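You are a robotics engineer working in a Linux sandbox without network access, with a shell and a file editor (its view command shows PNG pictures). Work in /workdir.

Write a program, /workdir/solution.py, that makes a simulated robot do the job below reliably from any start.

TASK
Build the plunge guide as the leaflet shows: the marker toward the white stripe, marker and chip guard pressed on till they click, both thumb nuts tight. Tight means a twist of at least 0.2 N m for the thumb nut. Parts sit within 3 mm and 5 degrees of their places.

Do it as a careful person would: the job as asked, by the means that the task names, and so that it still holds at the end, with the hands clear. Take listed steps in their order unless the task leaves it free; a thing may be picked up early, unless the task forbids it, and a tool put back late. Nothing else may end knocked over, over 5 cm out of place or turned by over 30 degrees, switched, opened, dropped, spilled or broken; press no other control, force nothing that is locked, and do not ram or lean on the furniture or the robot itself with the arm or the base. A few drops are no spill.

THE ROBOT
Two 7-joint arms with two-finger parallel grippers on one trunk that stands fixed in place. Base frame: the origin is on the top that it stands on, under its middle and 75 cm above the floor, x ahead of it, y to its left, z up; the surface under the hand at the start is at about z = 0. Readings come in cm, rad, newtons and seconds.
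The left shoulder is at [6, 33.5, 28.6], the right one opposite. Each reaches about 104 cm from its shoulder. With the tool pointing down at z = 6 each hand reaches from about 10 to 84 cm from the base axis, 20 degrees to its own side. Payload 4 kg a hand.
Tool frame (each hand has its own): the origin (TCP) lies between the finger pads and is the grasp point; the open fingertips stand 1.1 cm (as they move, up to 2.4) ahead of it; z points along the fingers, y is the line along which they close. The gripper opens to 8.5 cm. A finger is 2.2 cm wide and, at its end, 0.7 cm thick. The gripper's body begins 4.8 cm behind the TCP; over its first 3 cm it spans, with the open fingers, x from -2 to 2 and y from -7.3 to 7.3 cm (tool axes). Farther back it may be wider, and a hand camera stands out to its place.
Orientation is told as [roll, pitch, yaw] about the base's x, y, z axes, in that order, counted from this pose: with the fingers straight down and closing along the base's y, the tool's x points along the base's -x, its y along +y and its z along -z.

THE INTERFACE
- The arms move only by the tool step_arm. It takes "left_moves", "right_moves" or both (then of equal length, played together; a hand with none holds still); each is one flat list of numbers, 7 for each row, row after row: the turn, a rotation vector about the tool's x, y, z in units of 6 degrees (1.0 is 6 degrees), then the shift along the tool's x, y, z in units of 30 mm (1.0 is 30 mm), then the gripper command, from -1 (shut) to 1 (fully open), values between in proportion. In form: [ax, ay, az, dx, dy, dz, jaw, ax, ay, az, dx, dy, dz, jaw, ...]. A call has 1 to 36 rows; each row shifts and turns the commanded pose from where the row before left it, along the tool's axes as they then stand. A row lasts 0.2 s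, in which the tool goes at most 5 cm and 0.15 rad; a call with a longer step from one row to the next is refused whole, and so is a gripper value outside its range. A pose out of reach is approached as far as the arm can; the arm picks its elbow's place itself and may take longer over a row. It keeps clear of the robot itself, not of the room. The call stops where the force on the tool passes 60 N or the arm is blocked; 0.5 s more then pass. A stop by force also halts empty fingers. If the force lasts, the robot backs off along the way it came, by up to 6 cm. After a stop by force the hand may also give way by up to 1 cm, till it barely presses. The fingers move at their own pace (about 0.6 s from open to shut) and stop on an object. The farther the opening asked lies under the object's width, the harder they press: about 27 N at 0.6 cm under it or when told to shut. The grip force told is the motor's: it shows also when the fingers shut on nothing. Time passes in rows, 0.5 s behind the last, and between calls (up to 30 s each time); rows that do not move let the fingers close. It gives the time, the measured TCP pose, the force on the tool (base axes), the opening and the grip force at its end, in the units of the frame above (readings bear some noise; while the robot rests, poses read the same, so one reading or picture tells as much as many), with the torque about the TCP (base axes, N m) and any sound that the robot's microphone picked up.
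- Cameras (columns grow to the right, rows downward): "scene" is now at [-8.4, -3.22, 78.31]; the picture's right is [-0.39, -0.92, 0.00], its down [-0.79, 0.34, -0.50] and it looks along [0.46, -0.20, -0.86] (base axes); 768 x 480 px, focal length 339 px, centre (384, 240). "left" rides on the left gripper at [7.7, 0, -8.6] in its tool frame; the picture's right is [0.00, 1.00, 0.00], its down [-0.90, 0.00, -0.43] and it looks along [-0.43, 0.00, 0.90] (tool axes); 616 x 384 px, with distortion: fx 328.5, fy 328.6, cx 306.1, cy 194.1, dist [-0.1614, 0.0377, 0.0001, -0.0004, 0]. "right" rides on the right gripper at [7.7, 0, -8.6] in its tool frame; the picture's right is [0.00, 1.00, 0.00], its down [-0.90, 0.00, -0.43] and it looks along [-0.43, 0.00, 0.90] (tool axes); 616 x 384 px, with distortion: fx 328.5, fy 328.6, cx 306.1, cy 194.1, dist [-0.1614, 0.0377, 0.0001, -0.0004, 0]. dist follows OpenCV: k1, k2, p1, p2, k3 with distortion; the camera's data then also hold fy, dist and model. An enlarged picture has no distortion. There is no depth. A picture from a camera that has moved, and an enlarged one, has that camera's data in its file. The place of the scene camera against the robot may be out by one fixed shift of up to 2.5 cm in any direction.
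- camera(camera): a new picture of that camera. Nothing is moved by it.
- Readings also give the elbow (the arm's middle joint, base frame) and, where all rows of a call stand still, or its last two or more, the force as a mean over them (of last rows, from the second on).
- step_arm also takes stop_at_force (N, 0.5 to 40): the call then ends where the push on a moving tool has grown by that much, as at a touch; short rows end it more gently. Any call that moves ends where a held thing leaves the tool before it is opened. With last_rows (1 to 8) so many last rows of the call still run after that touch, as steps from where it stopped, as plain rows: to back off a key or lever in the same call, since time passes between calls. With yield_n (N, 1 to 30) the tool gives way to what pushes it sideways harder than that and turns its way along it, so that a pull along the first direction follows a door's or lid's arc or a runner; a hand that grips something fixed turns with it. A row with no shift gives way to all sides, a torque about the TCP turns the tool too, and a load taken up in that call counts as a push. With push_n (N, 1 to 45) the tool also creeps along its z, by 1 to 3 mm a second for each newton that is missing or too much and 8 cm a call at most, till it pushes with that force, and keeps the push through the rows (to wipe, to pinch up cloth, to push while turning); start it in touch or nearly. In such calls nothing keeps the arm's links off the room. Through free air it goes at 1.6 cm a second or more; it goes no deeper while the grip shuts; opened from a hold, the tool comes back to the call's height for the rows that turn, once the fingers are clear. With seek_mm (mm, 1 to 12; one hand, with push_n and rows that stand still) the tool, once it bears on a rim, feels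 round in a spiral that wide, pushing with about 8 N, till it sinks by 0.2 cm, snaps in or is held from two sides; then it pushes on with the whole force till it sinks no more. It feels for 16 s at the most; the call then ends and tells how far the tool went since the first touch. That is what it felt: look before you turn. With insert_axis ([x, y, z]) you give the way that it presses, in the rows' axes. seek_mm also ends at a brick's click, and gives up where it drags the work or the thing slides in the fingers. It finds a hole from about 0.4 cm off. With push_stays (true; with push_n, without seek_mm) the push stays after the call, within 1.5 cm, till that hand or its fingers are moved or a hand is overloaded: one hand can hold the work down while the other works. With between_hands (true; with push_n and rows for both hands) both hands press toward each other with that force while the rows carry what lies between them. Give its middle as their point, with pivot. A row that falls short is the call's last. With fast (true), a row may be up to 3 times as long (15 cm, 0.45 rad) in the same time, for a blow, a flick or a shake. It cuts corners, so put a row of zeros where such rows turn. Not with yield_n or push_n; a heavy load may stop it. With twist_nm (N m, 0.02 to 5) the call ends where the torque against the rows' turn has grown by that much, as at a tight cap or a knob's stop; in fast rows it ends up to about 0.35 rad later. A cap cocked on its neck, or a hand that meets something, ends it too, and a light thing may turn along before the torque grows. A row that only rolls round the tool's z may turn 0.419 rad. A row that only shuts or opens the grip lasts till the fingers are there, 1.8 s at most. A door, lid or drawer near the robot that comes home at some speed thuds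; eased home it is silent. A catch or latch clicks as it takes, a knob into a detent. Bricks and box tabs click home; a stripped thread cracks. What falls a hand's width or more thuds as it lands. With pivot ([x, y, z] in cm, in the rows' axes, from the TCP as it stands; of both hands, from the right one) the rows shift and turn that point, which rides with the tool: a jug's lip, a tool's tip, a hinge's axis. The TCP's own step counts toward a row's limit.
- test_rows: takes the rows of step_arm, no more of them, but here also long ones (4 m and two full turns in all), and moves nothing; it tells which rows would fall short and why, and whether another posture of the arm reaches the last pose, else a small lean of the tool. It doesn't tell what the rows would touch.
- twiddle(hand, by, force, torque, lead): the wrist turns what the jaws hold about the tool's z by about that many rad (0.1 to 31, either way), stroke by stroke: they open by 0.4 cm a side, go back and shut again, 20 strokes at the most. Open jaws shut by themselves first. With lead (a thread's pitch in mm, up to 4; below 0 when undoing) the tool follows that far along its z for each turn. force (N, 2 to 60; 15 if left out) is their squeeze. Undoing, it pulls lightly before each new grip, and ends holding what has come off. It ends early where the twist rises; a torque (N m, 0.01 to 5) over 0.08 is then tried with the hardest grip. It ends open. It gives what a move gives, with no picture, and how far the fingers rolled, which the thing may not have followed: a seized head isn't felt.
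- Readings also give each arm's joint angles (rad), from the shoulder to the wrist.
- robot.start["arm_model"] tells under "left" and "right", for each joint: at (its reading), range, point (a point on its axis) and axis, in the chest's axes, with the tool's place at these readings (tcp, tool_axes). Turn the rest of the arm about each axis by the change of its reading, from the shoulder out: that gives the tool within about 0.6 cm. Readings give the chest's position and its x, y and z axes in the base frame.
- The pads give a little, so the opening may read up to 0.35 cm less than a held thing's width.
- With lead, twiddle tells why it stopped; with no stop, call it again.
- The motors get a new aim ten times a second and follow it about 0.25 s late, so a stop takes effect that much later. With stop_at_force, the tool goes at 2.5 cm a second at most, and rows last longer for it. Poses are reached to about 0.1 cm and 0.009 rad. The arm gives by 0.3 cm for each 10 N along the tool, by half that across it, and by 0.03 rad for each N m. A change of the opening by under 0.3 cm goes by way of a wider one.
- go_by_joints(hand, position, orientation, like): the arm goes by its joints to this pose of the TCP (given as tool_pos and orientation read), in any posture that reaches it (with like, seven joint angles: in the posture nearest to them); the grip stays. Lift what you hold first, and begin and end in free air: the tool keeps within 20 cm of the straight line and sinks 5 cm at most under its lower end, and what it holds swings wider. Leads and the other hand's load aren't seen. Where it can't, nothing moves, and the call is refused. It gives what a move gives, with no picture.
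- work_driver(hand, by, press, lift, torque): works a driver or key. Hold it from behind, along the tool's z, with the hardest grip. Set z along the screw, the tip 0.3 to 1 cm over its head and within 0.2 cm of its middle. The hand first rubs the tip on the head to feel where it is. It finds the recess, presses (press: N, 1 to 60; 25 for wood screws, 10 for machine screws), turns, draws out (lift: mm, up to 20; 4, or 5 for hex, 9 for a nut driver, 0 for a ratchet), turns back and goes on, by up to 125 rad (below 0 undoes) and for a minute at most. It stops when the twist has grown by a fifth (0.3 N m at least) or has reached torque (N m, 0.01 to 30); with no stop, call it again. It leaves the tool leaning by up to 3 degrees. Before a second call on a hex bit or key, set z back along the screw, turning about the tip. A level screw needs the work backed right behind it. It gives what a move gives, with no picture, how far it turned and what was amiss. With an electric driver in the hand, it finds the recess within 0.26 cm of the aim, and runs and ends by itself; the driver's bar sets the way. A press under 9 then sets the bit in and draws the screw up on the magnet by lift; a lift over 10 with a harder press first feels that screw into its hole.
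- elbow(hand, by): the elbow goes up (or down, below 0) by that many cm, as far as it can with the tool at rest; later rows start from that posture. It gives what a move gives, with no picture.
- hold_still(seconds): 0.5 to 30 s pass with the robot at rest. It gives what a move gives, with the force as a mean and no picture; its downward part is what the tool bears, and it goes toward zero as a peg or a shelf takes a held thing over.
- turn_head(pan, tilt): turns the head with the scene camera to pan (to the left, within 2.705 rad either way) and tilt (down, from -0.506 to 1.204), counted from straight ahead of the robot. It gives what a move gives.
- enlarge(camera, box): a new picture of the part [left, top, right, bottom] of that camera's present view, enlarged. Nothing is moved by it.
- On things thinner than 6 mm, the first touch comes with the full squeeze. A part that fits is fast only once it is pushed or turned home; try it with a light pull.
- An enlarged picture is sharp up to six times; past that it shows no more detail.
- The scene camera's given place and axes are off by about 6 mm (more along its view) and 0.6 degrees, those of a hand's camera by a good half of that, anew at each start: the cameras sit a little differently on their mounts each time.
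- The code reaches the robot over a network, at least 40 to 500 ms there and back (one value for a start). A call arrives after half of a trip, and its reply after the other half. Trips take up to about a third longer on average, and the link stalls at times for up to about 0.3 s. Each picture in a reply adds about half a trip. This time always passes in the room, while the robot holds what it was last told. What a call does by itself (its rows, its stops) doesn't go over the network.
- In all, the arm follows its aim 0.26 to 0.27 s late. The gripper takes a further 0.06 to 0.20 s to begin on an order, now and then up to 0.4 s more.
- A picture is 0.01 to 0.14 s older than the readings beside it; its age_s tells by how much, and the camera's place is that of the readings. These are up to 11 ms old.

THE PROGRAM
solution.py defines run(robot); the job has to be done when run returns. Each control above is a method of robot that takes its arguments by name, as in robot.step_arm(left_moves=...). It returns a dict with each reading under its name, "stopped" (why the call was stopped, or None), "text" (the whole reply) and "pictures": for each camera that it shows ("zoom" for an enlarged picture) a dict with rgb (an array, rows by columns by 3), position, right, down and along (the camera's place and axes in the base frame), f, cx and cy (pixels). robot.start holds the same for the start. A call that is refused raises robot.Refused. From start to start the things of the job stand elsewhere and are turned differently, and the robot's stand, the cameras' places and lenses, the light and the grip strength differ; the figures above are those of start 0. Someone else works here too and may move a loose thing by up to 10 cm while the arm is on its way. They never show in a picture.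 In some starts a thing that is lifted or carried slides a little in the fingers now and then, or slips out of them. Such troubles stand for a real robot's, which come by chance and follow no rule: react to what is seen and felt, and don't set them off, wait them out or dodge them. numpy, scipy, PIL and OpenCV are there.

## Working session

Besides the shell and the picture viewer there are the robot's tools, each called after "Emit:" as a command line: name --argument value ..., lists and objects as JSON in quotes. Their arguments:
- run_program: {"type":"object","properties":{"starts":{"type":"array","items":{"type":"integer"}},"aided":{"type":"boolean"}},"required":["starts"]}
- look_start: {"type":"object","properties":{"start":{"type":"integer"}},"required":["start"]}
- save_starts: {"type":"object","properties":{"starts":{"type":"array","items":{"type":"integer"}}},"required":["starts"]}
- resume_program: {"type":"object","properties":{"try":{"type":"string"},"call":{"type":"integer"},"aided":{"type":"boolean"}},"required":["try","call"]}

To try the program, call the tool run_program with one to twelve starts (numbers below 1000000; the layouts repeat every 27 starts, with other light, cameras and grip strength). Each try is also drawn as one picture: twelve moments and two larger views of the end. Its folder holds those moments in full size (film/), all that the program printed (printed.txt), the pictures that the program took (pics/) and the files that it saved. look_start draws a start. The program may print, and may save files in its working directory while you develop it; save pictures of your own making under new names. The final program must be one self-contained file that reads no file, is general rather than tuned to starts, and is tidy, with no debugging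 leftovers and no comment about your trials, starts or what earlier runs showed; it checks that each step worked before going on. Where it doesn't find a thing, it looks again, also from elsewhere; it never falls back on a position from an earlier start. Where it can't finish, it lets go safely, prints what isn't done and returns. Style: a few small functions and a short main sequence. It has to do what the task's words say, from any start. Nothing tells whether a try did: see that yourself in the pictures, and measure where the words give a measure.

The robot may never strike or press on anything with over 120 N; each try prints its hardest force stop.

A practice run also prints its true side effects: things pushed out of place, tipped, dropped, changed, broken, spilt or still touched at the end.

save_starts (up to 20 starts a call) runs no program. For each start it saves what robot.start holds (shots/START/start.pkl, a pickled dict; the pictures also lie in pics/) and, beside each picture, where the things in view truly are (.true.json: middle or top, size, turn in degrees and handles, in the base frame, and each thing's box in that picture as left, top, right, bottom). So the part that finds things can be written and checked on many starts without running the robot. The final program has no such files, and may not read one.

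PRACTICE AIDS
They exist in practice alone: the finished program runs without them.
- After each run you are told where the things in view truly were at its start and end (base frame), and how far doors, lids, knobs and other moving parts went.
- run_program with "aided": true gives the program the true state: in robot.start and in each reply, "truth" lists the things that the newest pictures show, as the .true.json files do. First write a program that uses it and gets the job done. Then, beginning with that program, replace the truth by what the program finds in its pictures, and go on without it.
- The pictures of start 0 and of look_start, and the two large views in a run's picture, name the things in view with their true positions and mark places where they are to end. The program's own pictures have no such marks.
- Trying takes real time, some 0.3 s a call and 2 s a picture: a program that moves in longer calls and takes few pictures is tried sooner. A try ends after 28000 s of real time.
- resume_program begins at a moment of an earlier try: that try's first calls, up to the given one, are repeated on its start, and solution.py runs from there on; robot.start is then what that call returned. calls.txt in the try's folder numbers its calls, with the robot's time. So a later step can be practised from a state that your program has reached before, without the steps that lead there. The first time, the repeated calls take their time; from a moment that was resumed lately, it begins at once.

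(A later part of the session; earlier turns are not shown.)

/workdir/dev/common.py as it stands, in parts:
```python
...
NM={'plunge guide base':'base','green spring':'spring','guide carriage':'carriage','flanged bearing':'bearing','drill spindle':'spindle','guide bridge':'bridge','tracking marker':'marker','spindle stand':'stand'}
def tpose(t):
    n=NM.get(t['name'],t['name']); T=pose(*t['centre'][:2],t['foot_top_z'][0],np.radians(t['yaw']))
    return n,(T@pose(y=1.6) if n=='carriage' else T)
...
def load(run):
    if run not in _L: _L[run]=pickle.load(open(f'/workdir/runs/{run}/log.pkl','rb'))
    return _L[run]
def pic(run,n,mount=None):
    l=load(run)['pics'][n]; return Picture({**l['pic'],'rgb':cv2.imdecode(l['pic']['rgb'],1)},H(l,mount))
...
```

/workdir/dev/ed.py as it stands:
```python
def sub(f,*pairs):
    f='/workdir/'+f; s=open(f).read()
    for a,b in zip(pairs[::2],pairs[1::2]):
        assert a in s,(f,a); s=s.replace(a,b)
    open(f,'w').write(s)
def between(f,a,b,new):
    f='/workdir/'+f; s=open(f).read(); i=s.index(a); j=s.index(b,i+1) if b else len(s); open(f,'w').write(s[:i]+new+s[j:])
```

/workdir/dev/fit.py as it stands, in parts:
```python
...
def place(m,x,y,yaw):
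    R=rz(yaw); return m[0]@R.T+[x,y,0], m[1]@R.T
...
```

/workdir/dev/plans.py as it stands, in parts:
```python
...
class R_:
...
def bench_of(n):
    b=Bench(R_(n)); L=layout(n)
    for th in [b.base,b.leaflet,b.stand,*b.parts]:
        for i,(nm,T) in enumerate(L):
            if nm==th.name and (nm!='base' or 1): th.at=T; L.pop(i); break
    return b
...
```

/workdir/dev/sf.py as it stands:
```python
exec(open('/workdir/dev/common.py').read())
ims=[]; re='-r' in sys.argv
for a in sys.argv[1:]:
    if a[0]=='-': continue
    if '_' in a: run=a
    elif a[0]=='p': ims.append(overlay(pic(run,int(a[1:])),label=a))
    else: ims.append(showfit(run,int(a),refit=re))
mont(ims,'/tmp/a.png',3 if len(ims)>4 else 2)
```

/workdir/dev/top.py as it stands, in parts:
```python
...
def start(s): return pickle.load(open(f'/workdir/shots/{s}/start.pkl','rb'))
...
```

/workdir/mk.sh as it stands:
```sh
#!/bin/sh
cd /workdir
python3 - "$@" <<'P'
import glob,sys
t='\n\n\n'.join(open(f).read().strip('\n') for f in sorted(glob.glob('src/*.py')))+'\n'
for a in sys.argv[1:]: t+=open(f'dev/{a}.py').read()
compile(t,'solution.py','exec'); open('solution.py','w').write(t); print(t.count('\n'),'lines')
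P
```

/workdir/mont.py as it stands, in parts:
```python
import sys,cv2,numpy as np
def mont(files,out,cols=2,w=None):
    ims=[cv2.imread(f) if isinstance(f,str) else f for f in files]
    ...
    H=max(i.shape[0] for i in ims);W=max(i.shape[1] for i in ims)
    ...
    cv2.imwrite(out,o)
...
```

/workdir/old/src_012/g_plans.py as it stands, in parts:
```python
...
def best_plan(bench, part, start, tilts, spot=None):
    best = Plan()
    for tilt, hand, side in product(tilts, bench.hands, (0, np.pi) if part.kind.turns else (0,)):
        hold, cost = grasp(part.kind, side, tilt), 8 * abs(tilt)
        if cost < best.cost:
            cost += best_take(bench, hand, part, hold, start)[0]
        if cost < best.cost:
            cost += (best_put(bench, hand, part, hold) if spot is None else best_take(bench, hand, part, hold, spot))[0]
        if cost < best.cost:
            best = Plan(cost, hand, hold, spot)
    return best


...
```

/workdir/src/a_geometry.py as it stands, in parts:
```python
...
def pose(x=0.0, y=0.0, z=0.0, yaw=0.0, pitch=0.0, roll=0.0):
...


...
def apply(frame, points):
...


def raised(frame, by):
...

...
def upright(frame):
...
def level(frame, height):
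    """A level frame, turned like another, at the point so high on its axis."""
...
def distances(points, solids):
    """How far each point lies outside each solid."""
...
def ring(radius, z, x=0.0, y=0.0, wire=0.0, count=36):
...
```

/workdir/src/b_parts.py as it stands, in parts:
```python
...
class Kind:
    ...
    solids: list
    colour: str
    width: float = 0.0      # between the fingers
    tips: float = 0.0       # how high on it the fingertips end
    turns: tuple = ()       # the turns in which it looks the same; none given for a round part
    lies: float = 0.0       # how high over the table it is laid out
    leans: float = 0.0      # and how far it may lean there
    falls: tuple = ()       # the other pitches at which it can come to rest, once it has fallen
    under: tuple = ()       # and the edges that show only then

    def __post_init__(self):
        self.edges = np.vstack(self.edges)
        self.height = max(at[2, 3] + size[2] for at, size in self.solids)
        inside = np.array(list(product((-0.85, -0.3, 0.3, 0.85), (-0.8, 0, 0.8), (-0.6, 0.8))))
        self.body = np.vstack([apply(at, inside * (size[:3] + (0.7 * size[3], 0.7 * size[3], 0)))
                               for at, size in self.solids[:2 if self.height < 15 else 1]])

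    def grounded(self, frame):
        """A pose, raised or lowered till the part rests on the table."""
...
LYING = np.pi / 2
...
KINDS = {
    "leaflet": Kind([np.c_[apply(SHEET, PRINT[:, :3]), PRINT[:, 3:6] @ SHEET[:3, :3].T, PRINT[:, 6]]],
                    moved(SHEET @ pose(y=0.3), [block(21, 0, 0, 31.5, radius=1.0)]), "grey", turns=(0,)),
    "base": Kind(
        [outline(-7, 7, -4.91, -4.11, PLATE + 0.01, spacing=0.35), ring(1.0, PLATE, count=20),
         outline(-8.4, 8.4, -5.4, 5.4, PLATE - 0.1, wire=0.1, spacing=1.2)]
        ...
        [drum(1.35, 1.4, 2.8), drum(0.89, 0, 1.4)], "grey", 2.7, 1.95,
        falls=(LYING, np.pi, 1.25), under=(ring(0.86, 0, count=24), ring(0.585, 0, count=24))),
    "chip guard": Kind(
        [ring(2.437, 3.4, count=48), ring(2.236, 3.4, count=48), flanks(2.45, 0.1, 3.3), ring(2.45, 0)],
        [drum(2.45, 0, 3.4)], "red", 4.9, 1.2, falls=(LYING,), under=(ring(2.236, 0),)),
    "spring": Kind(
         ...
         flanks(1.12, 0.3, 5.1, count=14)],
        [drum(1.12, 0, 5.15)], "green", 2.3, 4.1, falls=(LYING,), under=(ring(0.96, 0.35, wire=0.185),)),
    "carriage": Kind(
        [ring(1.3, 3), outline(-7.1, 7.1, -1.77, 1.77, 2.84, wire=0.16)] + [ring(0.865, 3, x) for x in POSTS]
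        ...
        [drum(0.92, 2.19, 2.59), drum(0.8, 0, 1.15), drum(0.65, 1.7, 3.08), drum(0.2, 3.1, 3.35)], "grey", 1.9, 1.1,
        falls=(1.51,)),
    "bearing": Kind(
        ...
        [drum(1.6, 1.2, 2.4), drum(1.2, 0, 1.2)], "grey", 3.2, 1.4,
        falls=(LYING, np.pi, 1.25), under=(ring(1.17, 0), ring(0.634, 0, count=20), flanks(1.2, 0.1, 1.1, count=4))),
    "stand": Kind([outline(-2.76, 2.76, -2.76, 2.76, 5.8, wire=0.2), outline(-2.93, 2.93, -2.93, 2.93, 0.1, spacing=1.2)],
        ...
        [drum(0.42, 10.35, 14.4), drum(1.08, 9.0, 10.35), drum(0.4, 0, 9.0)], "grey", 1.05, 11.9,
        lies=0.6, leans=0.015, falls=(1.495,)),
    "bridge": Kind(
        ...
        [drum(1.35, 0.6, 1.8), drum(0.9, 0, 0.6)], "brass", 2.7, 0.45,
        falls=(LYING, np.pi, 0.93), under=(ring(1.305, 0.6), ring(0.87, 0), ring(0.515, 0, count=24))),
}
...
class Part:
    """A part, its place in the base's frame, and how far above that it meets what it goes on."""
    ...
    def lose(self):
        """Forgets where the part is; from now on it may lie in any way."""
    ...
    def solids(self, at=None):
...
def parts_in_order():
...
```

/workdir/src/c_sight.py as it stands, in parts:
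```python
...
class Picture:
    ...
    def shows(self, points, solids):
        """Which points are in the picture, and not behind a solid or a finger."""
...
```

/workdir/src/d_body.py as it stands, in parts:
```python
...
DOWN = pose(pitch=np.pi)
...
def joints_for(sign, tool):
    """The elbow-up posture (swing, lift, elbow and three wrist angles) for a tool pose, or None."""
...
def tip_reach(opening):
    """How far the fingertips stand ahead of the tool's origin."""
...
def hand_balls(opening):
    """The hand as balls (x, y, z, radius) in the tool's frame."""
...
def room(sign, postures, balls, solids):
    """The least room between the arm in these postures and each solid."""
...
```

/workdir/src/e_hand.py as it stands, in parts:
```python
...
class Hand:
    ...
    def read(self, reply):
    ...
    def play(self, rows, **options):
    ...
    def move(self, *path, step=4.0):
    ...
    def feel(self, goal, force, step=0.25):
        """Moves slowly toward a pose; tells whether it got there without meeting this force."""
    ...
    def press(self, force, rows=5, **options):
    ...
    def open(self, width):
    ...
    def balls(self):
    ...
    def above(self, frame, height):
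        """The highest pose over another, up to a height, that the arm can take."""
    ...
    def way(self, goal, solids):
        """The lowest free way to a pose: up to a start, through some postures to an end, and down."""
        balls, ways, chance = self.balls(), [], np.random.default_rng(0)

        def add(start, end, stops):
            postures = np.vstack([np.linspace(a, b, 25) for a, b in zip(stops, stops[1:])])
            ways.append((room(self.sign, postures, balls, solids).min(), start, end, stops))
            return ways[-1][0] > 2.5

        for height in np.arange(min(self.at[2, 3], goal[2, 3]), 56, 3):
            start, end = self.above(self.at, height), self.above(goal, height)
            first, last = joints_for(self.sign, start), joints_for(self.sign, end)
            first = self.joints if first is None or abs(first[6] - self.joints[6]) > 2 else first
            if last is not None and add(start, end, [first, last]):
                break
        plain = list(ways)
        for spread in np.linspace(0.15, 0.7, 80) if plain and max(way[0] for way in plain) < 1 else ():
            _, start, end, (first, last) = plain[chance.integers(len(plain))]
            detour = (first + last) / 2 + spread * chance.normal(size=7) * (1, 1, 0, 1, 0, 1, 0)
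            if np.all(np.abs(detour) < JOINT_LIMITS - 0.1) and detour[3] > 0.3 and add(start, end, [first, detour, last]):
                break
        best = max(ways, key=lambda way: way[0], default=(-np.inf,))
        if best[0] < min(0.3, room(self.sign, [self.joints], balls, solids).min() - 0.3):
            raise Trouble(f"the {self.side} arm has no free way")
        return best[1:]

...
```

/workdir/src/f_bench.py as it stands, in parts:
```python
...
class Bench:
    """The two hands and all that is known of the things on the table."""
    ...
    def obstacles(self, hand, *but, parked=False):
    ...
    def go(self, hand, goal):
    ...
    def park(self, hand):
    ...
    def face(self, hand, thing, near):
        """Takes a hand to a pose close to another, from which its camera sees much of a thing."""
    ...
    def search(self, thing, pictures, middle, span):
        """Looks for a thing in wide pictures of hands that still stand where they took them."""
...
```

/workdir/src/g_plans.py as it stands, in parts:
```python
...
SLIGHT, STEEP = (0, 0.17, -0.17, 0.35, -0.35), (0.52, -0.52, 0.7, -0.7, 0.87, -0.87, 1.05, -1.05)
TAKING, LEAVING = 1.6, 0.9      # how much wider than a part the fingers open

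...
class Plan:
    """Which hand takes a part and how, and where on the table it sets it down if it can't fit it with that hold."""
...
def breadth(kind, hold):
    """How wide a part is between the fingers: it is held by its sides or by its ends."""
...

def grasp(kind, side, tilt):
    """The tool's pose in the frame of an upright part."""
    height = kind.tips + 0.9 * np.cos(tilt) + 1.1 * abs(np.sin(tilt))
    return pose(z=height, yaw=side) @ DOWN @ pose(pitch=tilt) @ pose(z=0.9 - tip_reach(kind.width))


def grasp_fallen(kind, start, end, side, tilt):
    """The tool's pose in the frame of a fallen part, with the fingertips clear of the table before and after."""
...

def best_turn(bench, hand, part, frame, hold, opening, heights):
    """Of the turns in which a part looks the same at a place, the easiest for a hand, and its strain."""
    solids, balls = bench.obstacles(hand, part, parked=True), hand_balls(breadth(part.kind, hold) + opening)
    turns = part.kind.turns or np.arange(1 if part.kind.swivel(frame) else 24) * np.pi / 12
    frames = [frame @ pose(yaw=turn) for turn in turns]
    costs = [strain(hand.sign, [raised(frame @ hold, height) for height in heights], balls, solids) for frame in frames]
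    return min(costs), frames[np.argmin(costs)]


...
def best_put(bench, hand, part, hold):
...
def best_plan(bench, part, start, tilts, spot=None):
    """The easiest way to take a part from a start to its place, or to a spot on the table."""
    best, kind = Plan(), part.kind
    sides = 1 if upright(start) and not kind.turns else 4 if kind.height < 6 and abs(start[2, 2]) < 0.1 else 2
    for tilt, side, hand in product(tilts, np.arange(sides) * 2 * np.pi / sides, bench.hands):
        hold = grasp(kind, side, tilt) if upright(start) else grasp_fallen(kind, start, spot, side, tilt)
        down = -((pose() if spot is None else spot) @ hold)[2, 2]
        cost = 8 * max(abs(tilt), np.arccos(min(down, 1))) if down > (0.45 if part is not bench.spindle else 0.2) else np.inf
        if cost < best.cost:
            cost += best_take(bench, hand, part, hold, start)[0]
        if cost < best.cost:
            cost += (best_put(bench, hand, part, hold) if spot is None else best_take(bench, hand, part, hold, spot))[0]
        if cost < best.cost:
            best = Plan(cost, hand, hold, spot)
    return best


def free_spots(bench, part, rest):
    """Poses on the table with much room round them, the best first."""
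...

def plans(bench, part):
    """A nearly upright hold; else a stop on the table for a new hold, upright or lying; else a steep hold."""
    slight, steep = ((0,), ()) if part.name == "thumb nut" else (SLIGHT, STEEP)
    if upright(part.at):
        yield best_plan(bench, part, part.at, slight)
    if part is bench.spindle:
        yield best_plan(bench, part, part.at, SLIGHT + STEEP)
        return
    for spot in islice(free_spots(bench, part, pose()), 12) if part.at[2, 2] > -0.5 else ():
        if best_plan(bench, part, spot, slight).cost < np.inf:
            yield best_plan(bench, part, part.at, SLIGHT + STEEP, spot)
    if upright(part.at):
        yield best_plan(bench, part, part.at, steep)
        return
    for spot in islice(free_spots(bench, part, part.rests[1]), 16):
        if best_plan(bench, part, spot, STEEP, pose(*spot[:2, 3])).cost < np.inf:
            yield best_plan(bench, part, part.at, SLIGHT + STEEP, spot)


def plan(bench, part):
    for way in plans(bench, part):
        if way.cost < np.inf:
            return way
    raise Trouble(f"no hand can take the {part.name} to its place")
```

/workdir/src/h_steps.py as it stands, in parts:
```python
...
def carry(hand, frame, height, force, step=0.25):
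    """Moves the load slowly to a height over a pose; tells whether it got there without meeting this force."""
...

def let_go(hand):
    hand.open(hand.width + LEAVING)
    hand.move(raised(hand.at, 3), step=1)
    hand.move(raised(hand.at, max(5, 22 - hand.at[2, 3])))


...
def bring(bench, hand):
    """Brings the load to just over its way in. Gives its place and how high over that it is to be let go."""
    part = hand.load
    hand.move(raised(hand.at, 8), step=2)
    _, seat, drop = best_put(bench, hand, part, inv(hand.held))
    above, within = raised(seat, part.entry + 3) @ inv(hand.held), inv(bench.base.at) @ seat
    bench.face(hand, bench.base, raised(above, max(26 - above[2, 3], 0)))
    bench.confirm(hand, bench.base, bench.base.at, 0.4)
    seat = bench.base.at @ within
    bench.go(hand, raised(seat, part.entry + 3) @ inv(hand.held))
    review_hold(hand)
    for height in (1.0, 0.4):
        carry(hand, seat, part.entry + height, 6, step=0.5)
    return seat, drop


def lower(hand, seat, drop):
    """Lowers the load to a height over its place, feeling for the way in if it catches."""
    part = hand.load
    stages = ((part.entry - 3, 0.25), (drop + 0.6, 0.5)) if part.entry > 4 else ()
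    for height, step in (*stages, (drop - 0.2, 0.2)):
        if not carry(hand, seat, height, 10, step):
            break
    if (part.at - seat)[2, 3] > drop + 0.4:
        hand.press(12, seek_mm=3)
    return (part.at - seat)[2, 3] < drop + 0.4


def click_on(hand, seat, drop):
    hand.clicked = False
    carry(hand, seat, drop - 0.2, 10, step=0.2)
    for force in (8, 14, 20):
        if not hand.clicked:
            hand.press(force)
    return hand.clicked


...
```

```bash
cd /workdir; cat > /tmp/t.py <<'E'
exec(open('/workdir/dev/common.py').read())
def at(r,s): return pose(*r[s+'_tool_pos'],*r[s+'_orientation'][::-1])@DOWN
rows=[]
for run in ['012_start%d'%n for n in (0,1,2,4,9,10,13)]+['013_start13','013_start2']:
    D=load(run); F=D['fits']; C=D['calls']; P=D['pics']
    for i,f in enumerate(F):
        if f['name']=='base' and i+1<len(F) and F[i+1]['name'] not in('base','stand') and F[i+1]['T'][2,3]>3:
            g=F[i+1]; p=P[g['pics'][0]]; s=p['side']; c=p['call']; held=inv(p['at'])@g['guess']
            seat=min((apply(f['T'],np.array(q.seat)) for q in parts_in_order() if q.name==g['name']),key=lambda x:norm(x[:2]-g['guess'][:2,3]))
            e=[(at(C[j][2],s)@held)[:2,3]-seat[:2] for j in (c-2,c,c+1,c+2) if s+'_tool_pos' in C[j][2]]
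            if len(e)==4: rows.append(norm(e,axis=1)); 
            if len(e)==4 and norm(e[2])>.09: print(run,g['name'],s,np.round(e,2).tolist())
rows=np.array(rows); print(len(rows)); print(np.percentile(rows,(50,75,90,100),axis=0))
E
python3 /tmp/t.py
```

```text
012_start0 drill bush right [[0.04, 0.26], [0.01, -0.15], [-0.01, 0.13], [-0.0, 0.03]]
012_start0 spring right [[0.06, 0.06], [-0.16, -0.1], [0.22, 0.2], [-0.01, -0.03]]
012_start0 marker left [[0.12, -0.02], [-0.14, 0.15], [0.1, 0.06], [0.12, 0.13]]
012_start0 bearing right [[-0.05, -0.0], [0.1, -0.07], [-0.03, 0.14], [-0.0, 0.13]]
012_start0 bridge left [[0.18, 0.03], [-0.12, -0.11], [-0.09, 0.04], [0.01, 0.01]]
012_start0 thumb nut left [[-0.22, -0.28], [0.12, 0.11], [0.1, -0.16], [0.07, -0.04]]
012_start1 drill bush right [[0.04, -0.03], [0.05, -0.01], [0.08, 0.12], [0.06, 0.05]]
012_start1 spring right [[0.14, 0.03], [-0.11, 0.01], [0.11, -0.03], [-0.02, 0.1]]
012_start1 carriage left [[0.01, -0.15], [0.07, -0.05], [0.04, -0.1], [0.04, -0.05]]
012_start1 spindle left [[-0.09, 0.04], [0.0, 0.13], [-0.02, 0.22], [-0.04, 0.11]]
012_start2 chip guard right [[0.01, -0.35], [0.11, 0.2], [-0.07, 0.11], [-0.0, 0.05]]
012_start2 spring right [[0.08, -0.05], [0.14, 0.11], [0.05, 0.14], [0.07, -0.01]]
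012_start2 carriage left [[-0.11, -0.07], [0.1, 0.01], [0.01, -0.18], [-0.02, -0.02]]
012_start2 marker left [[-0.05, 0.11], [0.08, -0.0], [0.14, -0.11], [0.03, 0.1]]
012_start4 drill bush right [[0.04, -0.11], [-0.01, 0.06], [0.04, 0.09], [-0.05, -0.05]]
012_start4 spring right [[0.02, -0.02], [-0.03, -0.22], [-0.11, -0.22], [-0.04, -0.16]]
012_start4 marker left [[0.21, -0.02], [-0.22, 0.14], [-0.09, 0.03], [0.01, 0.02]]
012_start4 spindle left [[0.06, 0.02], [-0.1, 0.05], [0.15, -0.0], [-0.0, -0.0]]
012_start9 spring right [[0.04, -0.02], [0.12, 0.08], [-0.08, -0.06], [0.05, 0.02]]
012_start9 spring right [[0.01, -0.08], [-0.15, -0.19], [-0.11, -0.19], [-0.02, -0.14]]
012_start9 marker right [[-0.04, 0.11], [-0.06, -0.09], [0.03, 0.09], [-0.01, 0.02]]
012_start10 spindle left [[0.01, 0.09], [-0.19, 0.04], [-0.17, 0.03], [-0.06, 0.18]]
012_start10 bridge left [[-0.1, -0.03], [-0.01, 0.04], [-0.09, 0.08], [-0.04, 0.07]]
012_start13 spring right [[0.09, -0.0], [-0.12, -0.26], [0.06, -0.09], [0.0, 0.03]]
012_start13 bearing right [[-0.12, -0.0], [0.06, -0.03], [0.07, 0.17], [0.1, 0.04]]
012_start13 spindle left [[-0.41, 0.26], [0.13, 0.09], [-0.12, -0.08], [0.14, 0.13]]
012_start13 thumb nut left [[-0.18, -0.01], [0.1, -0.15], [0.04, -0.11], [0.03, -0.06]]
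013_start13 drill bush right [[0.29, 0.07], [-0.07, -0.04], [-0.09, -0.07], [0.03, -0.08]]
013_start13 chip guard right [[-0.1, 0.05], [0.2, -0.11], [-0.08, -0.04], [-0.04, 0.01]]
013_start13 spring right [[-0.06, -0.0], [0.11, 0.04], [-0.11, 0.0], [0.2, 0.06]]
013_start13 spring right [[0.04, -0.1], [0.14, 0.02], [0.01, 0.1], [0.03, 0.07]]
013_start13 bearing right [[0.03, -0.08], [-0.01, 0.25], [0.08, 0.2], [0.03, 0.22]]
013_start13 bearing right [[-0.3, 0.07], [0.45, 0.01], [0.4, -0.2], [0.43, -0.33]]
76
[[0.112 0.12  0.078 0.074]
 [0.182 0.175 0.119 0.105]
 [0.279 0.225 0.184 0.17 ]
 [0.481 0.445 0.444 0.537]]
```

```bash
cd /workdir; cat > dev/servo.py <<'E'


def run(robot):
    b = Bench(robot); h = b.hands[1]; np.set_printoptions(precision=2, suppress=True, linewidth=250)
    h.move(raised(h.at, 18)); b.hands[0].move(raised(b.hands[0].at, 18))
    b.park(b.hands[0]); rng = np.random.default_rng(1)
    e = lambda g: (h.at - g)[:2, 3]
    for mode in ('still', 'gain1', 'gain.5', 'down1', 'down.5'):
        E = []
        for k in range(8):
            g = pose(24 + rng.uniform(-3, 3), 8 + rng.uniform(-5, 5), 30, 2.2) @ DOWN
            b.go(h, raised(g, 6)); h.move(g); row = [e(g)]
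            for i in range(6):
                if mode == 'still': h.play([[0] * 6] * 2)
                else:
                    gain = 1 if mode[-1] == '1' else 0.5
                    if mode[0] == 'd': g = raised(g, -0.15)
                    t = g.copy(); t[:2, 3] += (1 - gain) * e(g); h.feel(t, 6)
                row.append(e(g))
            g = raised(g, -1.0); t = g.copy(); t[:2, 3] += e(g); h.feel(t, 6); row.append(e(g))
            E.append(row)
            if k < 2: print(mode, np.array(row).T.tolist().__repr__() if 0 else np.array(row).T)
        print(mode, 'rms', np.sqrt((np.array(E) ** 2).sum(2).mean(0)), 'max', norm(E, axis=2).max(0))
E
./mk.sh servo
```

```text
1254 lines
```

Emit:
run_program --starts '[13]' --aided true

```text
start 13: the program ran to its end; ended at 456 s after 363 calls; force stops 0; side effects: none; picture: runs/014_start13/film.png
truly, at the start (base frame, cm): plunge guide base middle [24.2, 10.8, 8.6], turned -87.0 degrees; drill bush middle [14.2, 16.5, 1.4], turned -75.0 degrees; green spring middle [25.7, 23.2, 2.8], turned -76.0 degrees; green spring middle [14.4, 29.2, 2.8], turned -54.0 degrees; guide carriage middle [13.0, -7.8, 1.5], turned -95.0 degrees; flanged bearing middle [19.5, 43.0, 1.2], turned -117.0 degrees; drill spindle middle [28.4, 36.6, 7.8], turned -89.0 degrees; guide bridge middle [17.2, -20.1, 1.6], turned 11.0 degrees; chip guard middle [29.6, 29.3, 1.7], turned -86.0 degrees; tracking marker middle [25.1, -27.8, 1.7], turned -121.0 degrees; thumb nut middle [24.2, -2.0, 0.9], turned -72.0 degrees; thumb nut middle [28.1, -16.8, 0.9], turned -121.0 degrees; leaflet middle [49.3, 11.1, 13.3], turned -74.0 degrees; spindle stand middle [28.4, 36.4, 3.0], turned -89.0 degrees; bridge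 rest middle [17.2, -20.1, 0.5], turned 9.0 degrees
truly, at the end (base frame, cm): plunge guide base middle [24.2, 10.8, 8.6], turned -87.0 degrees; drill bush middle [14.2, 16.5, 1.4], turned -75.0 degrees; green spring middle [25.7, 23.2, 2.8], turned -76.0 degrees; green spring middle [14.4, 29.2, 2.8], turned -54.0 degrees; guide carriage middle [13.0, -7.8, 1.5], turned -95.0 degrees; flanged bearing middle [19.5, 43.0, 1.2], turned -117.0 degrees; drill spindle middle [28.4, 36.6, 7.8], turned -89.0 degrees; guide bridge middle [17.2, -20.1, 1.6], turned 11.0 degrees; chip guard middle [29.6, 29.3, 1.7], turned -86.0 degrees; tracking marker middle [25.1, -27.8, 1.7], turned -121.0 degrees; thumb nut middle [24.2, -2.0, 0.9], turned -72.0 degrees; thumb nut middle [28.1, -16.8, 0.9], turned -121.0 degrees; leaflet middle [49.3, 11.1, 13.3], turned -74.0 degrees; spindle stand middle [28.4, 36.4, 3.0], turned -89.0 degrees; bridge rest middle [17.2, -20.1, 0.5], turned 9.0 degrees
still [[ 0.2   0.18  0.18  0.19  0.19  0.18  0.18  0.02]
 [-0.16 -0.15 -0.15 -0.15 -0.15 -0.15 -0.15 -0.04]]
still [[0.13 0.13 0.13 0.13 0.14 0.14 0.14 0.15]
 [0.04 0.03 0.03 0.03 0.03 0.02 0.02 0.17]]
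still rms [0.22 0.22 0.22 0.22 0.22 0.22 0.22 0.16] max [0.31 0.31 0.31 0.31 0.31 0.31 0.31 0.24]
gain1 [[-0.27  0.2   0.03  0.08 -0.09  0.03  0.06 -0.04]
 [ 0.09 -0.09  0.04 -0.07  0.03 -0.02  0.06 -0.04]]
gain1 [[-0.1   0.11  0.09 -0.05  0.05  0.06  0.04 -0.14]
 [ 0.08 -0.04  0.09 -0.14  0.06  0.04 -0.03 -0.07]]
gain1 rms [0.23 0.13 0.06 0.1  0.07 0.07 0.06 0.11] max [0.38 0.22 0.12 0.15 0.1  0.11 0.09 0.16]
gain.5 [[ 0.01 -0.01 -0.02  0.11 -0.02 -0.02 -0.02  0.09]
 [ 0.   -0.02 -0.04  0.03 -0.04 -0.04 -0.04 -0.02]]
gain.5 [[ 0.   -0.2  -0.05  0.08 -0.05 -0.02  0.05  0.01]
 [-0.07  0.07  0.02  0.02 -0.01 -0.    0.01  0.02]]
gain.5 rms [0.25 0.13 0.08 0.1  0.07 0.09 0.09 0.1 ] max [0.46 0.21 0.16 0.19 0.09 0.17 0.16 0.21]
down1 [[ 0.08 -0.06 -0.02 -0.03 -0.03  0.12 -0.15 -0.03]
 [-0.27  0.11  0.    0.02  0.01 -0.11  0.09 -0.04]]
down1 [[-0.13  0.15  0.01  0.14 -0.07  0.01 -0.08 -0.05]
 [-0.07  0.16 -0.08  0.08 -0.08  0.05  0.04  0.02]]
down1 rms [0.21 0.15 0.1  0.08 0.09 0.09 0.1  0.09] max [0.28 0.22 0.14 0.16 0.17 0.16 0.17 0.15]
down.5 [[-0.08 -0.02 -0.03  0.06 -0.03 -0.   -0.    0.01]
 [ 0.07  0.01  0.01  0.03  0.01  0.09  0.05 -0.01]]
down.5 [[-0.11 -0.02  0.1   0.05 -0.06  0.05 -0.05 -0.1 ]
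 [-0.01 -0.   -0.08 -0.03 -0.07 -0.02 -0.06 -0.03]]
down.5 rms [0.2  0.08 0.07 0.04 0.05 0.07 0.08 0.09] max [0.31 0.18 0.13 0.06 0.1  0.1  0.12 0.13]
```

```bash
cd /workdir; cat > dev/cases.py <<'E'
__name__='x'
exec(open('/workdir/dev/plans.py').read())
def case(run,n,k,fit,extra=()):
    b=bench_of(n) if n<12 else None
    if b is None:
        b=Bench(R_(0)); L=[tpose(t) for t in {(t['name'],tuple(np.round(t['centre']))):t for l in load(run)['pics'][:12] for t in l['truth'] or []}.values()]
        for th in [b.base,b.leaflet,b.stand,*b.parts]:
            for i,(nm,T) in enumerate(L):
                if nm==th.name: th.at=T; L.pop(i); break
    for p in b.parts[:k]: b.base.kind.solids=b.base.kind.solids+p.solids(pose(*p.seat)); p.at=None; p.done=True
    p=b.parts[k]
    if fit is not None: p.lose(); p.at=load(run)['fits'][fit]['T']
    return b,p
def say(w): return f"{w.hand.side} cost {w.cost:.1f} th {np.degrees(np.arccos(-w.hold[2,2])):.0f} end {abs(w.hold[2,1])>.7} via {None if w.spot is None else (w.spot[:3,3].round(0), round(np.degrees(np.arccos(w.spot[2,2]))))}"
def why(b,h,p,tool,opening):
    q=joints_for(h.sign,tool)
    if q is None: return 'ik'
    S=b.obstacles(h,p,parked=True); r=room(h.sign,[q],hand_balls(opening),S); i=r.argmin(); return f'{r[i]:.1f}@{S[i][0][:3,3].round(0)}'
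E
cat > /tmp/t.py <<'E'
exec(open('/workdir/dev/cases.py').read())
b,p=case('013_start13',13,7,265)
for tilt in (0.17,0.35,0.52,0.7,0.87,1.05,-0.17,-0.35,-0.52,-0.7,-0.87):
  for side in (0,np.pi):
    hold=grasp_fallen(p.kind,p.at,None,side,tilt); th=np.degrees(np.arccos(-hold[2,2]))
    if th<80: print(tilt,round(side),round(th),[(why(b,h,p,p.at@hold,2.7),round(best_put(b,h,p,hold)[0],1)) for h in b.hands])
b,p=case('013_start13',13,2,None); p.at=load('013_start13')['fits'][119]['T']
last=load('013_start13')['calls'][199][2]
for h in b.hands: h.read(last)
h=b.hands[1]; h.load=p; h.held=inv(h.at)@raised(p.at,8); p.at=h.at@h.held
print(best_put(b,h,p,inv(h.held))[0], h.held[:3,3], best_put(b,h,p,grasp(p.kind,0,-0.35))[0], best_put(b,h,p,grasp(p.kind,0,0.35))[0])
E
python3 /tmp/t.py
```

```text
0.17 0 76 [('ik', inf), ('-0.8@[10. 35. 49.]', np.float64(2.5))]
0.35 0 66 [('ik', np.float64(1.2)), ('-1.3@[ 6. 33. 25.]', np.float64(0.7))]
0.52 0 56 [('ik', np.float64(0.5)), ('-0.6@[ 6. 33. 25.]', np.float64(0.0))]
0.7 0 46 [('ik', np.float64(0.0)), ('-1.0@[ 6. 33. 25.]', np.float64(0.0))]
0.87 0 36 [('ik', np.float64(0.0)), ('-1.4@[ 6. 33.  8.]', np.float64(0.0))]
1.05 0 26 [('ik', np.float64(0.0)), ('-2.3@[-8.  0. 40.]', np.float64(0.0))]
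-0.17 3 76 [('ik', inf), ('-1.1@[ 6. 33. 25.]', np.float64(3.0))]
-0.35 3 66 [('ik', inf), ('-1.3@[ 6. 33. 25.]', np.float64(1.3))]
-0.52 3 56 [('ik', inf), ('-0.6@[ 6. 33. 25.]', np.float64(0.3))]
-0.7 3 46 [('ik', np.float64(1.4)), ('-0.9@[ 6. 33.  8.]', np.float64(0.2))]
-0.87 3 36 [('ik', np.float64(0.8)), ('-1.4@[ 6. 33.  8.]', np.float64(0.1))]
0.770679324027746 [ 1.819 -0.049  6.554] 0.6754855231440511 0.6488670711378836
```

```bash
cd /workdir; cat > /tmp/t.py <<'E'
exec(open('/workdir/dev/cases.py').read())
b,p=case('013_start13',13,2,None)
p=min(b.parts[2:4],key=lambda q:norm(q.at[:2,3]-(14.5,29))); p.seat=b.parts[2].seat; p.at=load('013_start13')['fits'][119]['T']
C=load('013_start13')['calls']
for h in b.hands: h.read(C[197][2])
h=b.hands[1]; h.load=p; h.held=inv(h.at)@p.at
for x in b.hands: x.read(C[199][2])
print(b.hands[0].at[:3,3], b.hands[0].joints, h.joints)
c,seat,drop=best_put(b,h,p,inv(h.held)); above=raised(seat,p.entry+3)@inv(h.held); print(c,above[:3,3],joints_for(-1,above))
def go(hand,goal):
    print('goal',goal[:3,3],joints_for(-1,goal)); S=b.obstacles(h); balls=h.balls()
    for height in np.arange(min(h.at[2,3],goal[2,3]),56,3):
        s,e=h.above(h.at,height),h.above(goal,height); f,l=joints_for(-1,s),joints_for(-1,e)
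        r=room(-1,np.linspace(f,l,25),balls,S); i=r.argmin(); print(round(height),s[2,3].round(),e[2,3].round(),r[i].round(1),S[i][0][:3,3].round(0))
    print(h.way(goal,S))
b.go=go
b.face(h,b.base,raised(above,max(26-above[2,3],0)))
E
python3 /tmp/t.py 2>&1 | tail -32
```

```text
[39.95 49.97 49.97] [ 0.433  0.201  0.047  1.009 -0.009  1.929  0.478] [1.26  0.981 0.003 0.852 0.333 1.429 1.194]
0.7269063077133466 [24.398 16.297 26.94 ] [1.043 0.688 0.    1.045 0.293 1.606 0.969]
goal [24.398 16.297 26.94 ] [1.043 0.688 0.    1.045 0.293 1.606 0.969]
15 15.0 27.0 1.3 [24. 16. 16.]
18 18.0 27.0 1.6 [10. 35. 49.]
21 21.0 27.0 1.2 [10. 35. 49.]
24 24.0 27.0 0.8 [10. 35. 49.]
27 27.0 27.0 0.5 [10. 35. 49.]
30 30.0 30.0 0.1 [10. 35. 49.]
33 30.0 33.0 0.1 [10. 35. 49.]
36 30.0 36.0 0.1 [10. 35. 49.]
39 30.0 39.0 0.1 [10. 35. 49.]
42 30.0 39.0 0.1 [10. 35. 49.]
45 30.0 39.0 0.1 [10. 35. 49.]
48 30.0 39.0 0.1 [10. 35. 49.]
51 30.0 39.0 0.1 [10. 35. 49.]
54 30.0 39.0 0.1 [10. 35. 49.]
(array([[ 0.939,  0.003, -0.344, 15.11 ],
       [ 0.002, -1.   , -0.002, 29.23 ],
       [-0.344,  0.001, -0.939, 17.78 ],
       [ 0.   ,  0.   ,  0.   ,  1.   ]]), array([[ 0.937,  0.055, -0.345, 24.398],
       [ 0.052, -0.998, -0.019, 16.297],
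       [-0.346, -0.   , -0.938, 26.94 ],
       [ 0.   ,  0.   ,  0.   ,  1.   ]]), [array([1.264, 0.96 , 0.   , 0.799, 0.334, 1.499, 1.217]), array([1.043, 0.688, 0.   , 1.045, 0.293, 1.606, 0.969])])
```

```bash
cd /workdir; python3 dev/sf.py 013_start1 53 013_start13 60 265 137 013_start2 48 57
```

```text
(no output)
```

View /tmp/a.png

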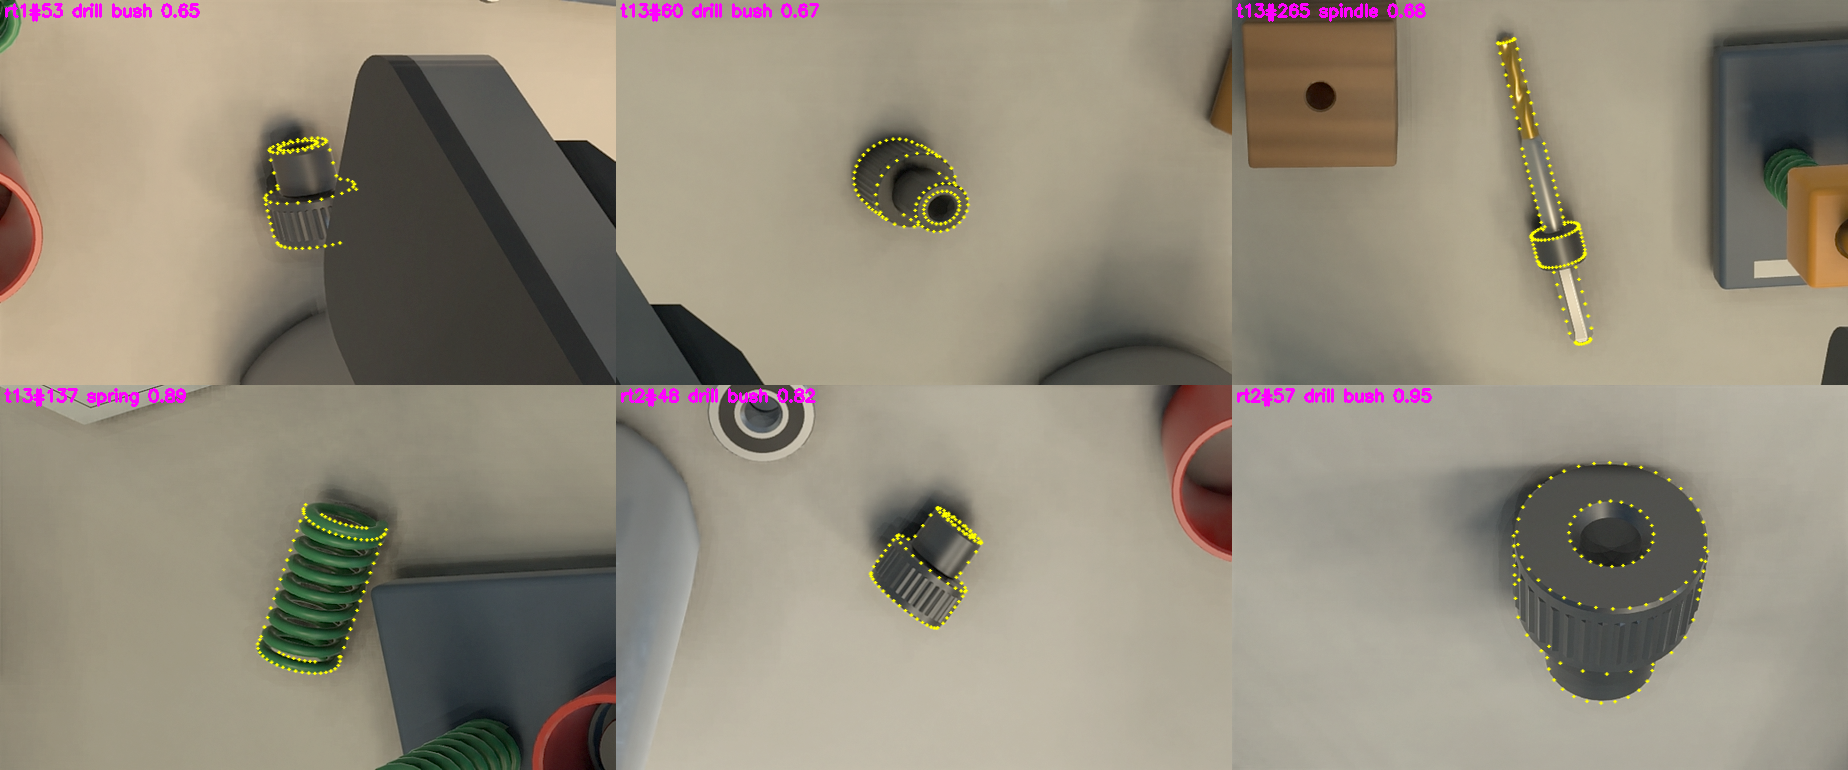

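```bash
cd /workdir; cat > dev/rank.py <<'E'
exec(open('/workdir/dev/common.py').read())
import re
def cases(prefixes):
    for run in sorted(os.path.basename(d) for pre in prefixes for d in glob.glob(f'/workdir/runs/{pre}_start*')):
        D=load(run); log=open(f'/workdir/runs/{run}/log.txt').read()
        for m in re.finditer(r'\[(\d+) \d+s\] RELEASE the (.*) slipped out',log):
            c,name=int(m[1]),m[2]; end=re.search(r'\[(\d+) \d+s\] find_parts',log[m.end():]); end=int(end[1]) if end else 1e9
            F=[f for f in D['fits'] if f['name']==name and c<D['pics'][f['pics'][0]]['call']<=end]
            if not F: continue
            solids=F[0]['solids'][:-len(KINDS[name].solids)]
            for n,l in enumerate(D['pics']):
                if c<l['call']<=end and 'dist' in l['pic']:
                    T=[t for t in l['truth'] or [] if NM.get(t['name'],t['name'])==name and distances(np.array([t['centre']]),solids).min()>0]
                    if T: yield run,n,name,T[0],solids
def rank(run,n,name,t,solids,cand=None):
    p=pic(run,n); part=Part(name); part.lose(); k=part.kind
    f=sorted(((s,level(T,k.height/2)[:2,3]) for r in part.rests for s,T in (cand or candidates)(p,k,r,(24,0),52,solids)),key=lambda x:-x[0])
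    u=[]
    for s,x in f:
        if all(norm(x-y)>1 for _,y in u): u.append((s,x))
    tc=np.array(t['centre']); hit=[i for i,(s,x) in enumerate(u) if norm(x-tc[:2])<1.2+1.6*(name=='carriage')]
    junk=max([s for s,x in u if norm(x-tc[:2])>3],default=0)
    return f"{hit[0]}:{u[hit[0]][0]:.2f}/{junk:.2f}" if hit else f"--/{junk:.2f}"
if __name__=='__main__':
    for c in cases(sys.argv[1:]): print(c[0],c[1],c[2],c[3]['tilt'],'vis',pic(c[0],c[1]).shows(np.array([c[3]['centre']]),c[4])[0],rank(*c))
E
time python3 dev/rank.py 013 012
```

```text
013_start1 29 drill bush 72 vis False --/0.43
013_start1 30 drill bush 72 vis True 2:0.31/0.29
013_start13 29 drill bush 180 vis False --/0.37
013_start13 30 drill bush 180 vis False --/0.33
013_start13 40 drill bush 180 vis True 0:0.52/0.20
013_start13 41 drill bush 180 vis True 0:0.47/0.25
013_start13 64 chip guard 0 vis True 0:0.62/0.00
013_start13 65 chip guard 0 vis True 0:0.40/0.00
013_start13 88 spring 90 vis True 0:0.43/0.17
013_start13 89 spring 90 vis True 0:0.39/0.00
013_start13 107 carriage 0 vis True 0:0.42/0.11
013_start13 108 carriage 0 vis True 0:0.16/0.13
013_start13 120 marker 0 vis False --/0.25
013_start13 121 marker 0 vis True 0:0.42/0.19
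013_start13 134 bearing 0 vis False --/0.37
013_start13 135 bearing 0 vis False --/0.33
013_start13 145 bearing 0 vis True 0:0.47/0.36
013_start13 146 bearing 0 vis True 0:0.47/0.00
013_start13 160 spindle 85 vis True 3:0.20/0.23
013_start13 161 spindle 85 vis True --/0.16
013_start2 36 drill bush 72 vis True 0:0.53/0.23
013_start2 37 drill bush 72 vis True 0:0.49/0.46
013_start2 56 chip guard 180 vis True 0:0.71/0.23
013_start2 57 chip guard 180 vis True 0:0.61/0.00
013_start2 69 spring 90 vis True 0:0.35/0.16
013_start2 70 spring 90 vis True 1:0.38/0.13
013_start2 78 spring 90 vis True 1:0.19/0.00
013_start2 79 spring 90 vis True 1:0.17/0.00
real	1m59.275s
user	1m47.123s
sys	0m19.219s
```

```bash
cd /workdir; cat > /tmp/e.py <<'E'
exec(open('/workdir/dev/ed.py').read())
sub('src/b_parts.py',
'''    under: tuple = ()       # and the edges that show only then
''','''    grips: tuple = ()       # where along its axis it can be held then
    under: tuple = ()       # and the edges that show only then
''',
'falls=(LYING, np.pi, 1.25), under=(ring(0.86','falls=(LYING, np.pi, 1.25), grips=(2.1,), under=(ring(0.86',
'falls=(LYING,), under=(ring(2.236','falls=(LYING,), grips=(1.7,), under=(ring(2.236',
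'''"green", 2.3, 4.1, falls=(LYING,), under''','''"green", 2.3, 4.1,
        falls=(LYING,), grips=(2.6, 4.1, 1.1), under''',
'falls=(1.51,))','falls=(1.51,), grips=(2.39,))',
'falls=(LYING, np.pi, 1.25), under=(ring(1.17','falls=(LYING, np.pi, 1.25), grips=(1.8,),\n        under=(ring(1.17',
'falls=(1.495,))','falls=(1.495,), grips=(12.4, 7.0))',
'falls=(LYING, np.pi, 0.93), under','falls=(LYING, np.pi, 0.93), grips=(1.2,), under')
sub('src/e_hand.py','''        best = max(ways, key=lambda way: way[0], default=(-np.inf,))
        if best[0] < min(0.3, room(self.sign, [self.joints], balls, solids).min() - 0.3):
''','''        best = max(ways, key=lambda way: way[0], default=None)
        if not best or best[0] < min(0.3, room(self.sign, [self.joints, best[3][-1]], balls, solids).min() - 0.3):
''')
sub('src/g_plans.py','TAKING, LEAVING = 1.6, 0.9','TAKING, LEAVING = 1.2, 0.9')
between('src/g_plans.py','def grasp(','def best_turn(','''def upright_holds(kind, tilts):
    """Poses of the tool in the frame of a part that stands upright."""
    for tilt, side in product(tilts, (0, np.pi) if kind.turns else (0,)):
        height = kind.tips + 0.9 * np.cos(tilt) + 1.1 * abs(np.sin(tilt))
        yield pose(z=height, yaw=side) @ DOWN @ pose(pitch=tilt) @ pose(z=0.9 - tip_reach(kind.width))


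def fallen_holds(kind, tilts, start, end):
    """The same for a fallen part, with the fingertips clear of the table at its start and its end."""
    pitch, ways = np.pi if start[2, 2] < -0.5 else LYING, list(product(kind.grips, (0, np.pi)))
    if pitch == LYING and kind.height < 6:
        ways += product([kind.height / 2], (np.pi / 2, -np.pi / 2))
    for tilt, (grip, side) in product(tilts, ways):
        hold = pose(z=grip, pitch=-pitch) @ pose(yaw=side) @ DOWN @ pose(pitch=tilt) @ pose(z=0.9)
        width = breadth(kind, hold)
        tips = np.array(list(product((-1.1, 1.1), np.multiply((-0.5, 0.5), width + TAKING + 1.4), [0])))
        for rest in (kind.grounded(frame) for frame in (start, end) if frame is not None):
            hold = inv(rest) @ raised(rest @ hold, max(0.3 - apply(rest @ hold, tips)[:, 2].min(), 0))
        if apply(inv(hold), (0, 0, grip))[2] < 0:
            yield hold @ pose(z=-tip_reach(width))


''')
between('src/g_plans.py','    best, kind = Plan(), part.kind','        if cost < best.cost:','''    best = Plan()
    holds = upright_holds(part.kind, tilts) if upright(start) else fallen_holds(part.kind, tilts, start, spot)
    for hold, hand in product(holds, bench.hands):
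        lean = np.arccos(min(1, *(-(frame @ hold)[2, 2] for frame in (start, pose() if spot is None else spot))))
        cost = 8 * lean if lean < 1.2 else np.inf
''')
between('src/g_plans.py','def plans(','def plan(','''def stops(bench, part, rest, tilts):
    """Ways to set a part down on a free spot, from which it can go on: if upright to its place, if lying to upright."""
    for spot in islice(free_spots(bench, part, rest), 14):
        onward = None if upright(spot) or part is bench.spindle else pose(*spot[:2, 3])
        if best_plan(bench, part, spot, tilts, onward).cost < np.inf:
            yield best_plan(bench, part, part.at, SLIGHT + STEEP, spot)


def plans(bench, part):
    """A nearly upright hold; else a stop on the table for a new hold; else a steep hold."""
    slight, steep = ((0,), ()) if part.name == "thumb nut" else (SLIGHT, STEEP)
    if upright(part.at):
        yield best_plan(bench, part, part.at, slight)
    if part is not bench.spindle and part.at[2, 2] > -0.5:
        yield from stops(bench, part, pose(), slight)
    if upright(part.at) or part is bench.spindle:
        yield best_plan(bench, part, part.at, slight + steep)
    if not upright(part.at):
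        yield from stops(bench, part, part.rests[1], STEEP)


''')
sub('src/h_steps.py','''    for height in (1.0, 0.4):
        carry(hand, seat, part.entry + height, 6, step=0.5)
    return seat, drop
''','''    line_up(hand, seat, (1.4, 0.9, 0.5))
    return seat, drop
''',
'''def let_go(hand):''','''def line_up(hand, seat, heights):
    """Eases the load through some heights over its way in, till it stands straight over that."""
    for step, height in enumerate((*heights, *[0.3] * 5)):
        off = (hand.load.at - seat)[:2, 3]
        if step >= len(heights) and norm(off) < 0.06:
            break
        carry(hand, pose(*0.4 * off) @ seat, hand.load.entry + height, 6, step=0.5)


def let_go(hand):''')
between('src/h_steps.py','def lower(','def click_on(','''def sink(hand, seat, drop):
    """Lowers the load; tells whether it got down to a height over its place."""
    part = hand.load
    stages = [(part.entry - 3, 10, 0.25), (drop + 0.6, 10, 0.5)] * (part.entry > 4)
    for stage in (*stages, (drop - 0.2, 10 if stages else 6, 0.2)):
        if not carry(hand, seat, *stage):
            break
    return (part.at - seat)[2, 3] < drop + 0.4


def lower(hand, seat, drop):
    """Lowers the load to its place; if it catches, lines it up anew, and then feels for the way in."""
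    if sink(hand, seat, drop):
        return True
    if (hand.load.at - seat)[2, 3] > hand.load.entry - 1:
        line_up(hand, seat, (0.6,))
    if not sink(hand, seat, drop):
        hand.press(12, seek_mm=3)
    return (hand.load.at - seat)[2, 3] < drop + 0.4


''')
E
python3 /tmp/e.py; cat > /tmp/t.py <<'E'
exec(open('/workdir/dev/cases.py').read())
for a in (('013_start13',13,7,265),('013_start1',1,0,53),('013_start2',2,2,110),('013_start2',2,0,48),('013_start13',13,0,60)):
    b,p=case(*a); t=time.time()
    if p.name=='spring':
        o=b.parts[3]; o.at=pose(29.9,19.4)
    try: print(a,say(plan(b,p)),round(time.time()-t))
    except Trouble as e: print(a,e,round(time.time()-t))
E
python3 /tmp/t.py
```

```text
('013_start13', 13, 7, 265) right cost 3.7 th 90 end False via (array([27., -0.,  0.]), 86) 1
('013_start1', 1, 0, 53) no hand can take the drill bush to its place 10
('013_start2', 2, 2, 110) right cost 6.8 th 100 end False via (array([20., 16.,  1.]), 90) 5
('013_start2', 2, 0, 48) right cost 4.1 th 90 end True via (array([36., -6.,  1.]), 90) 7
('013_start13', 13, 0, 60) no hand can take the drill bush to its place 3
```

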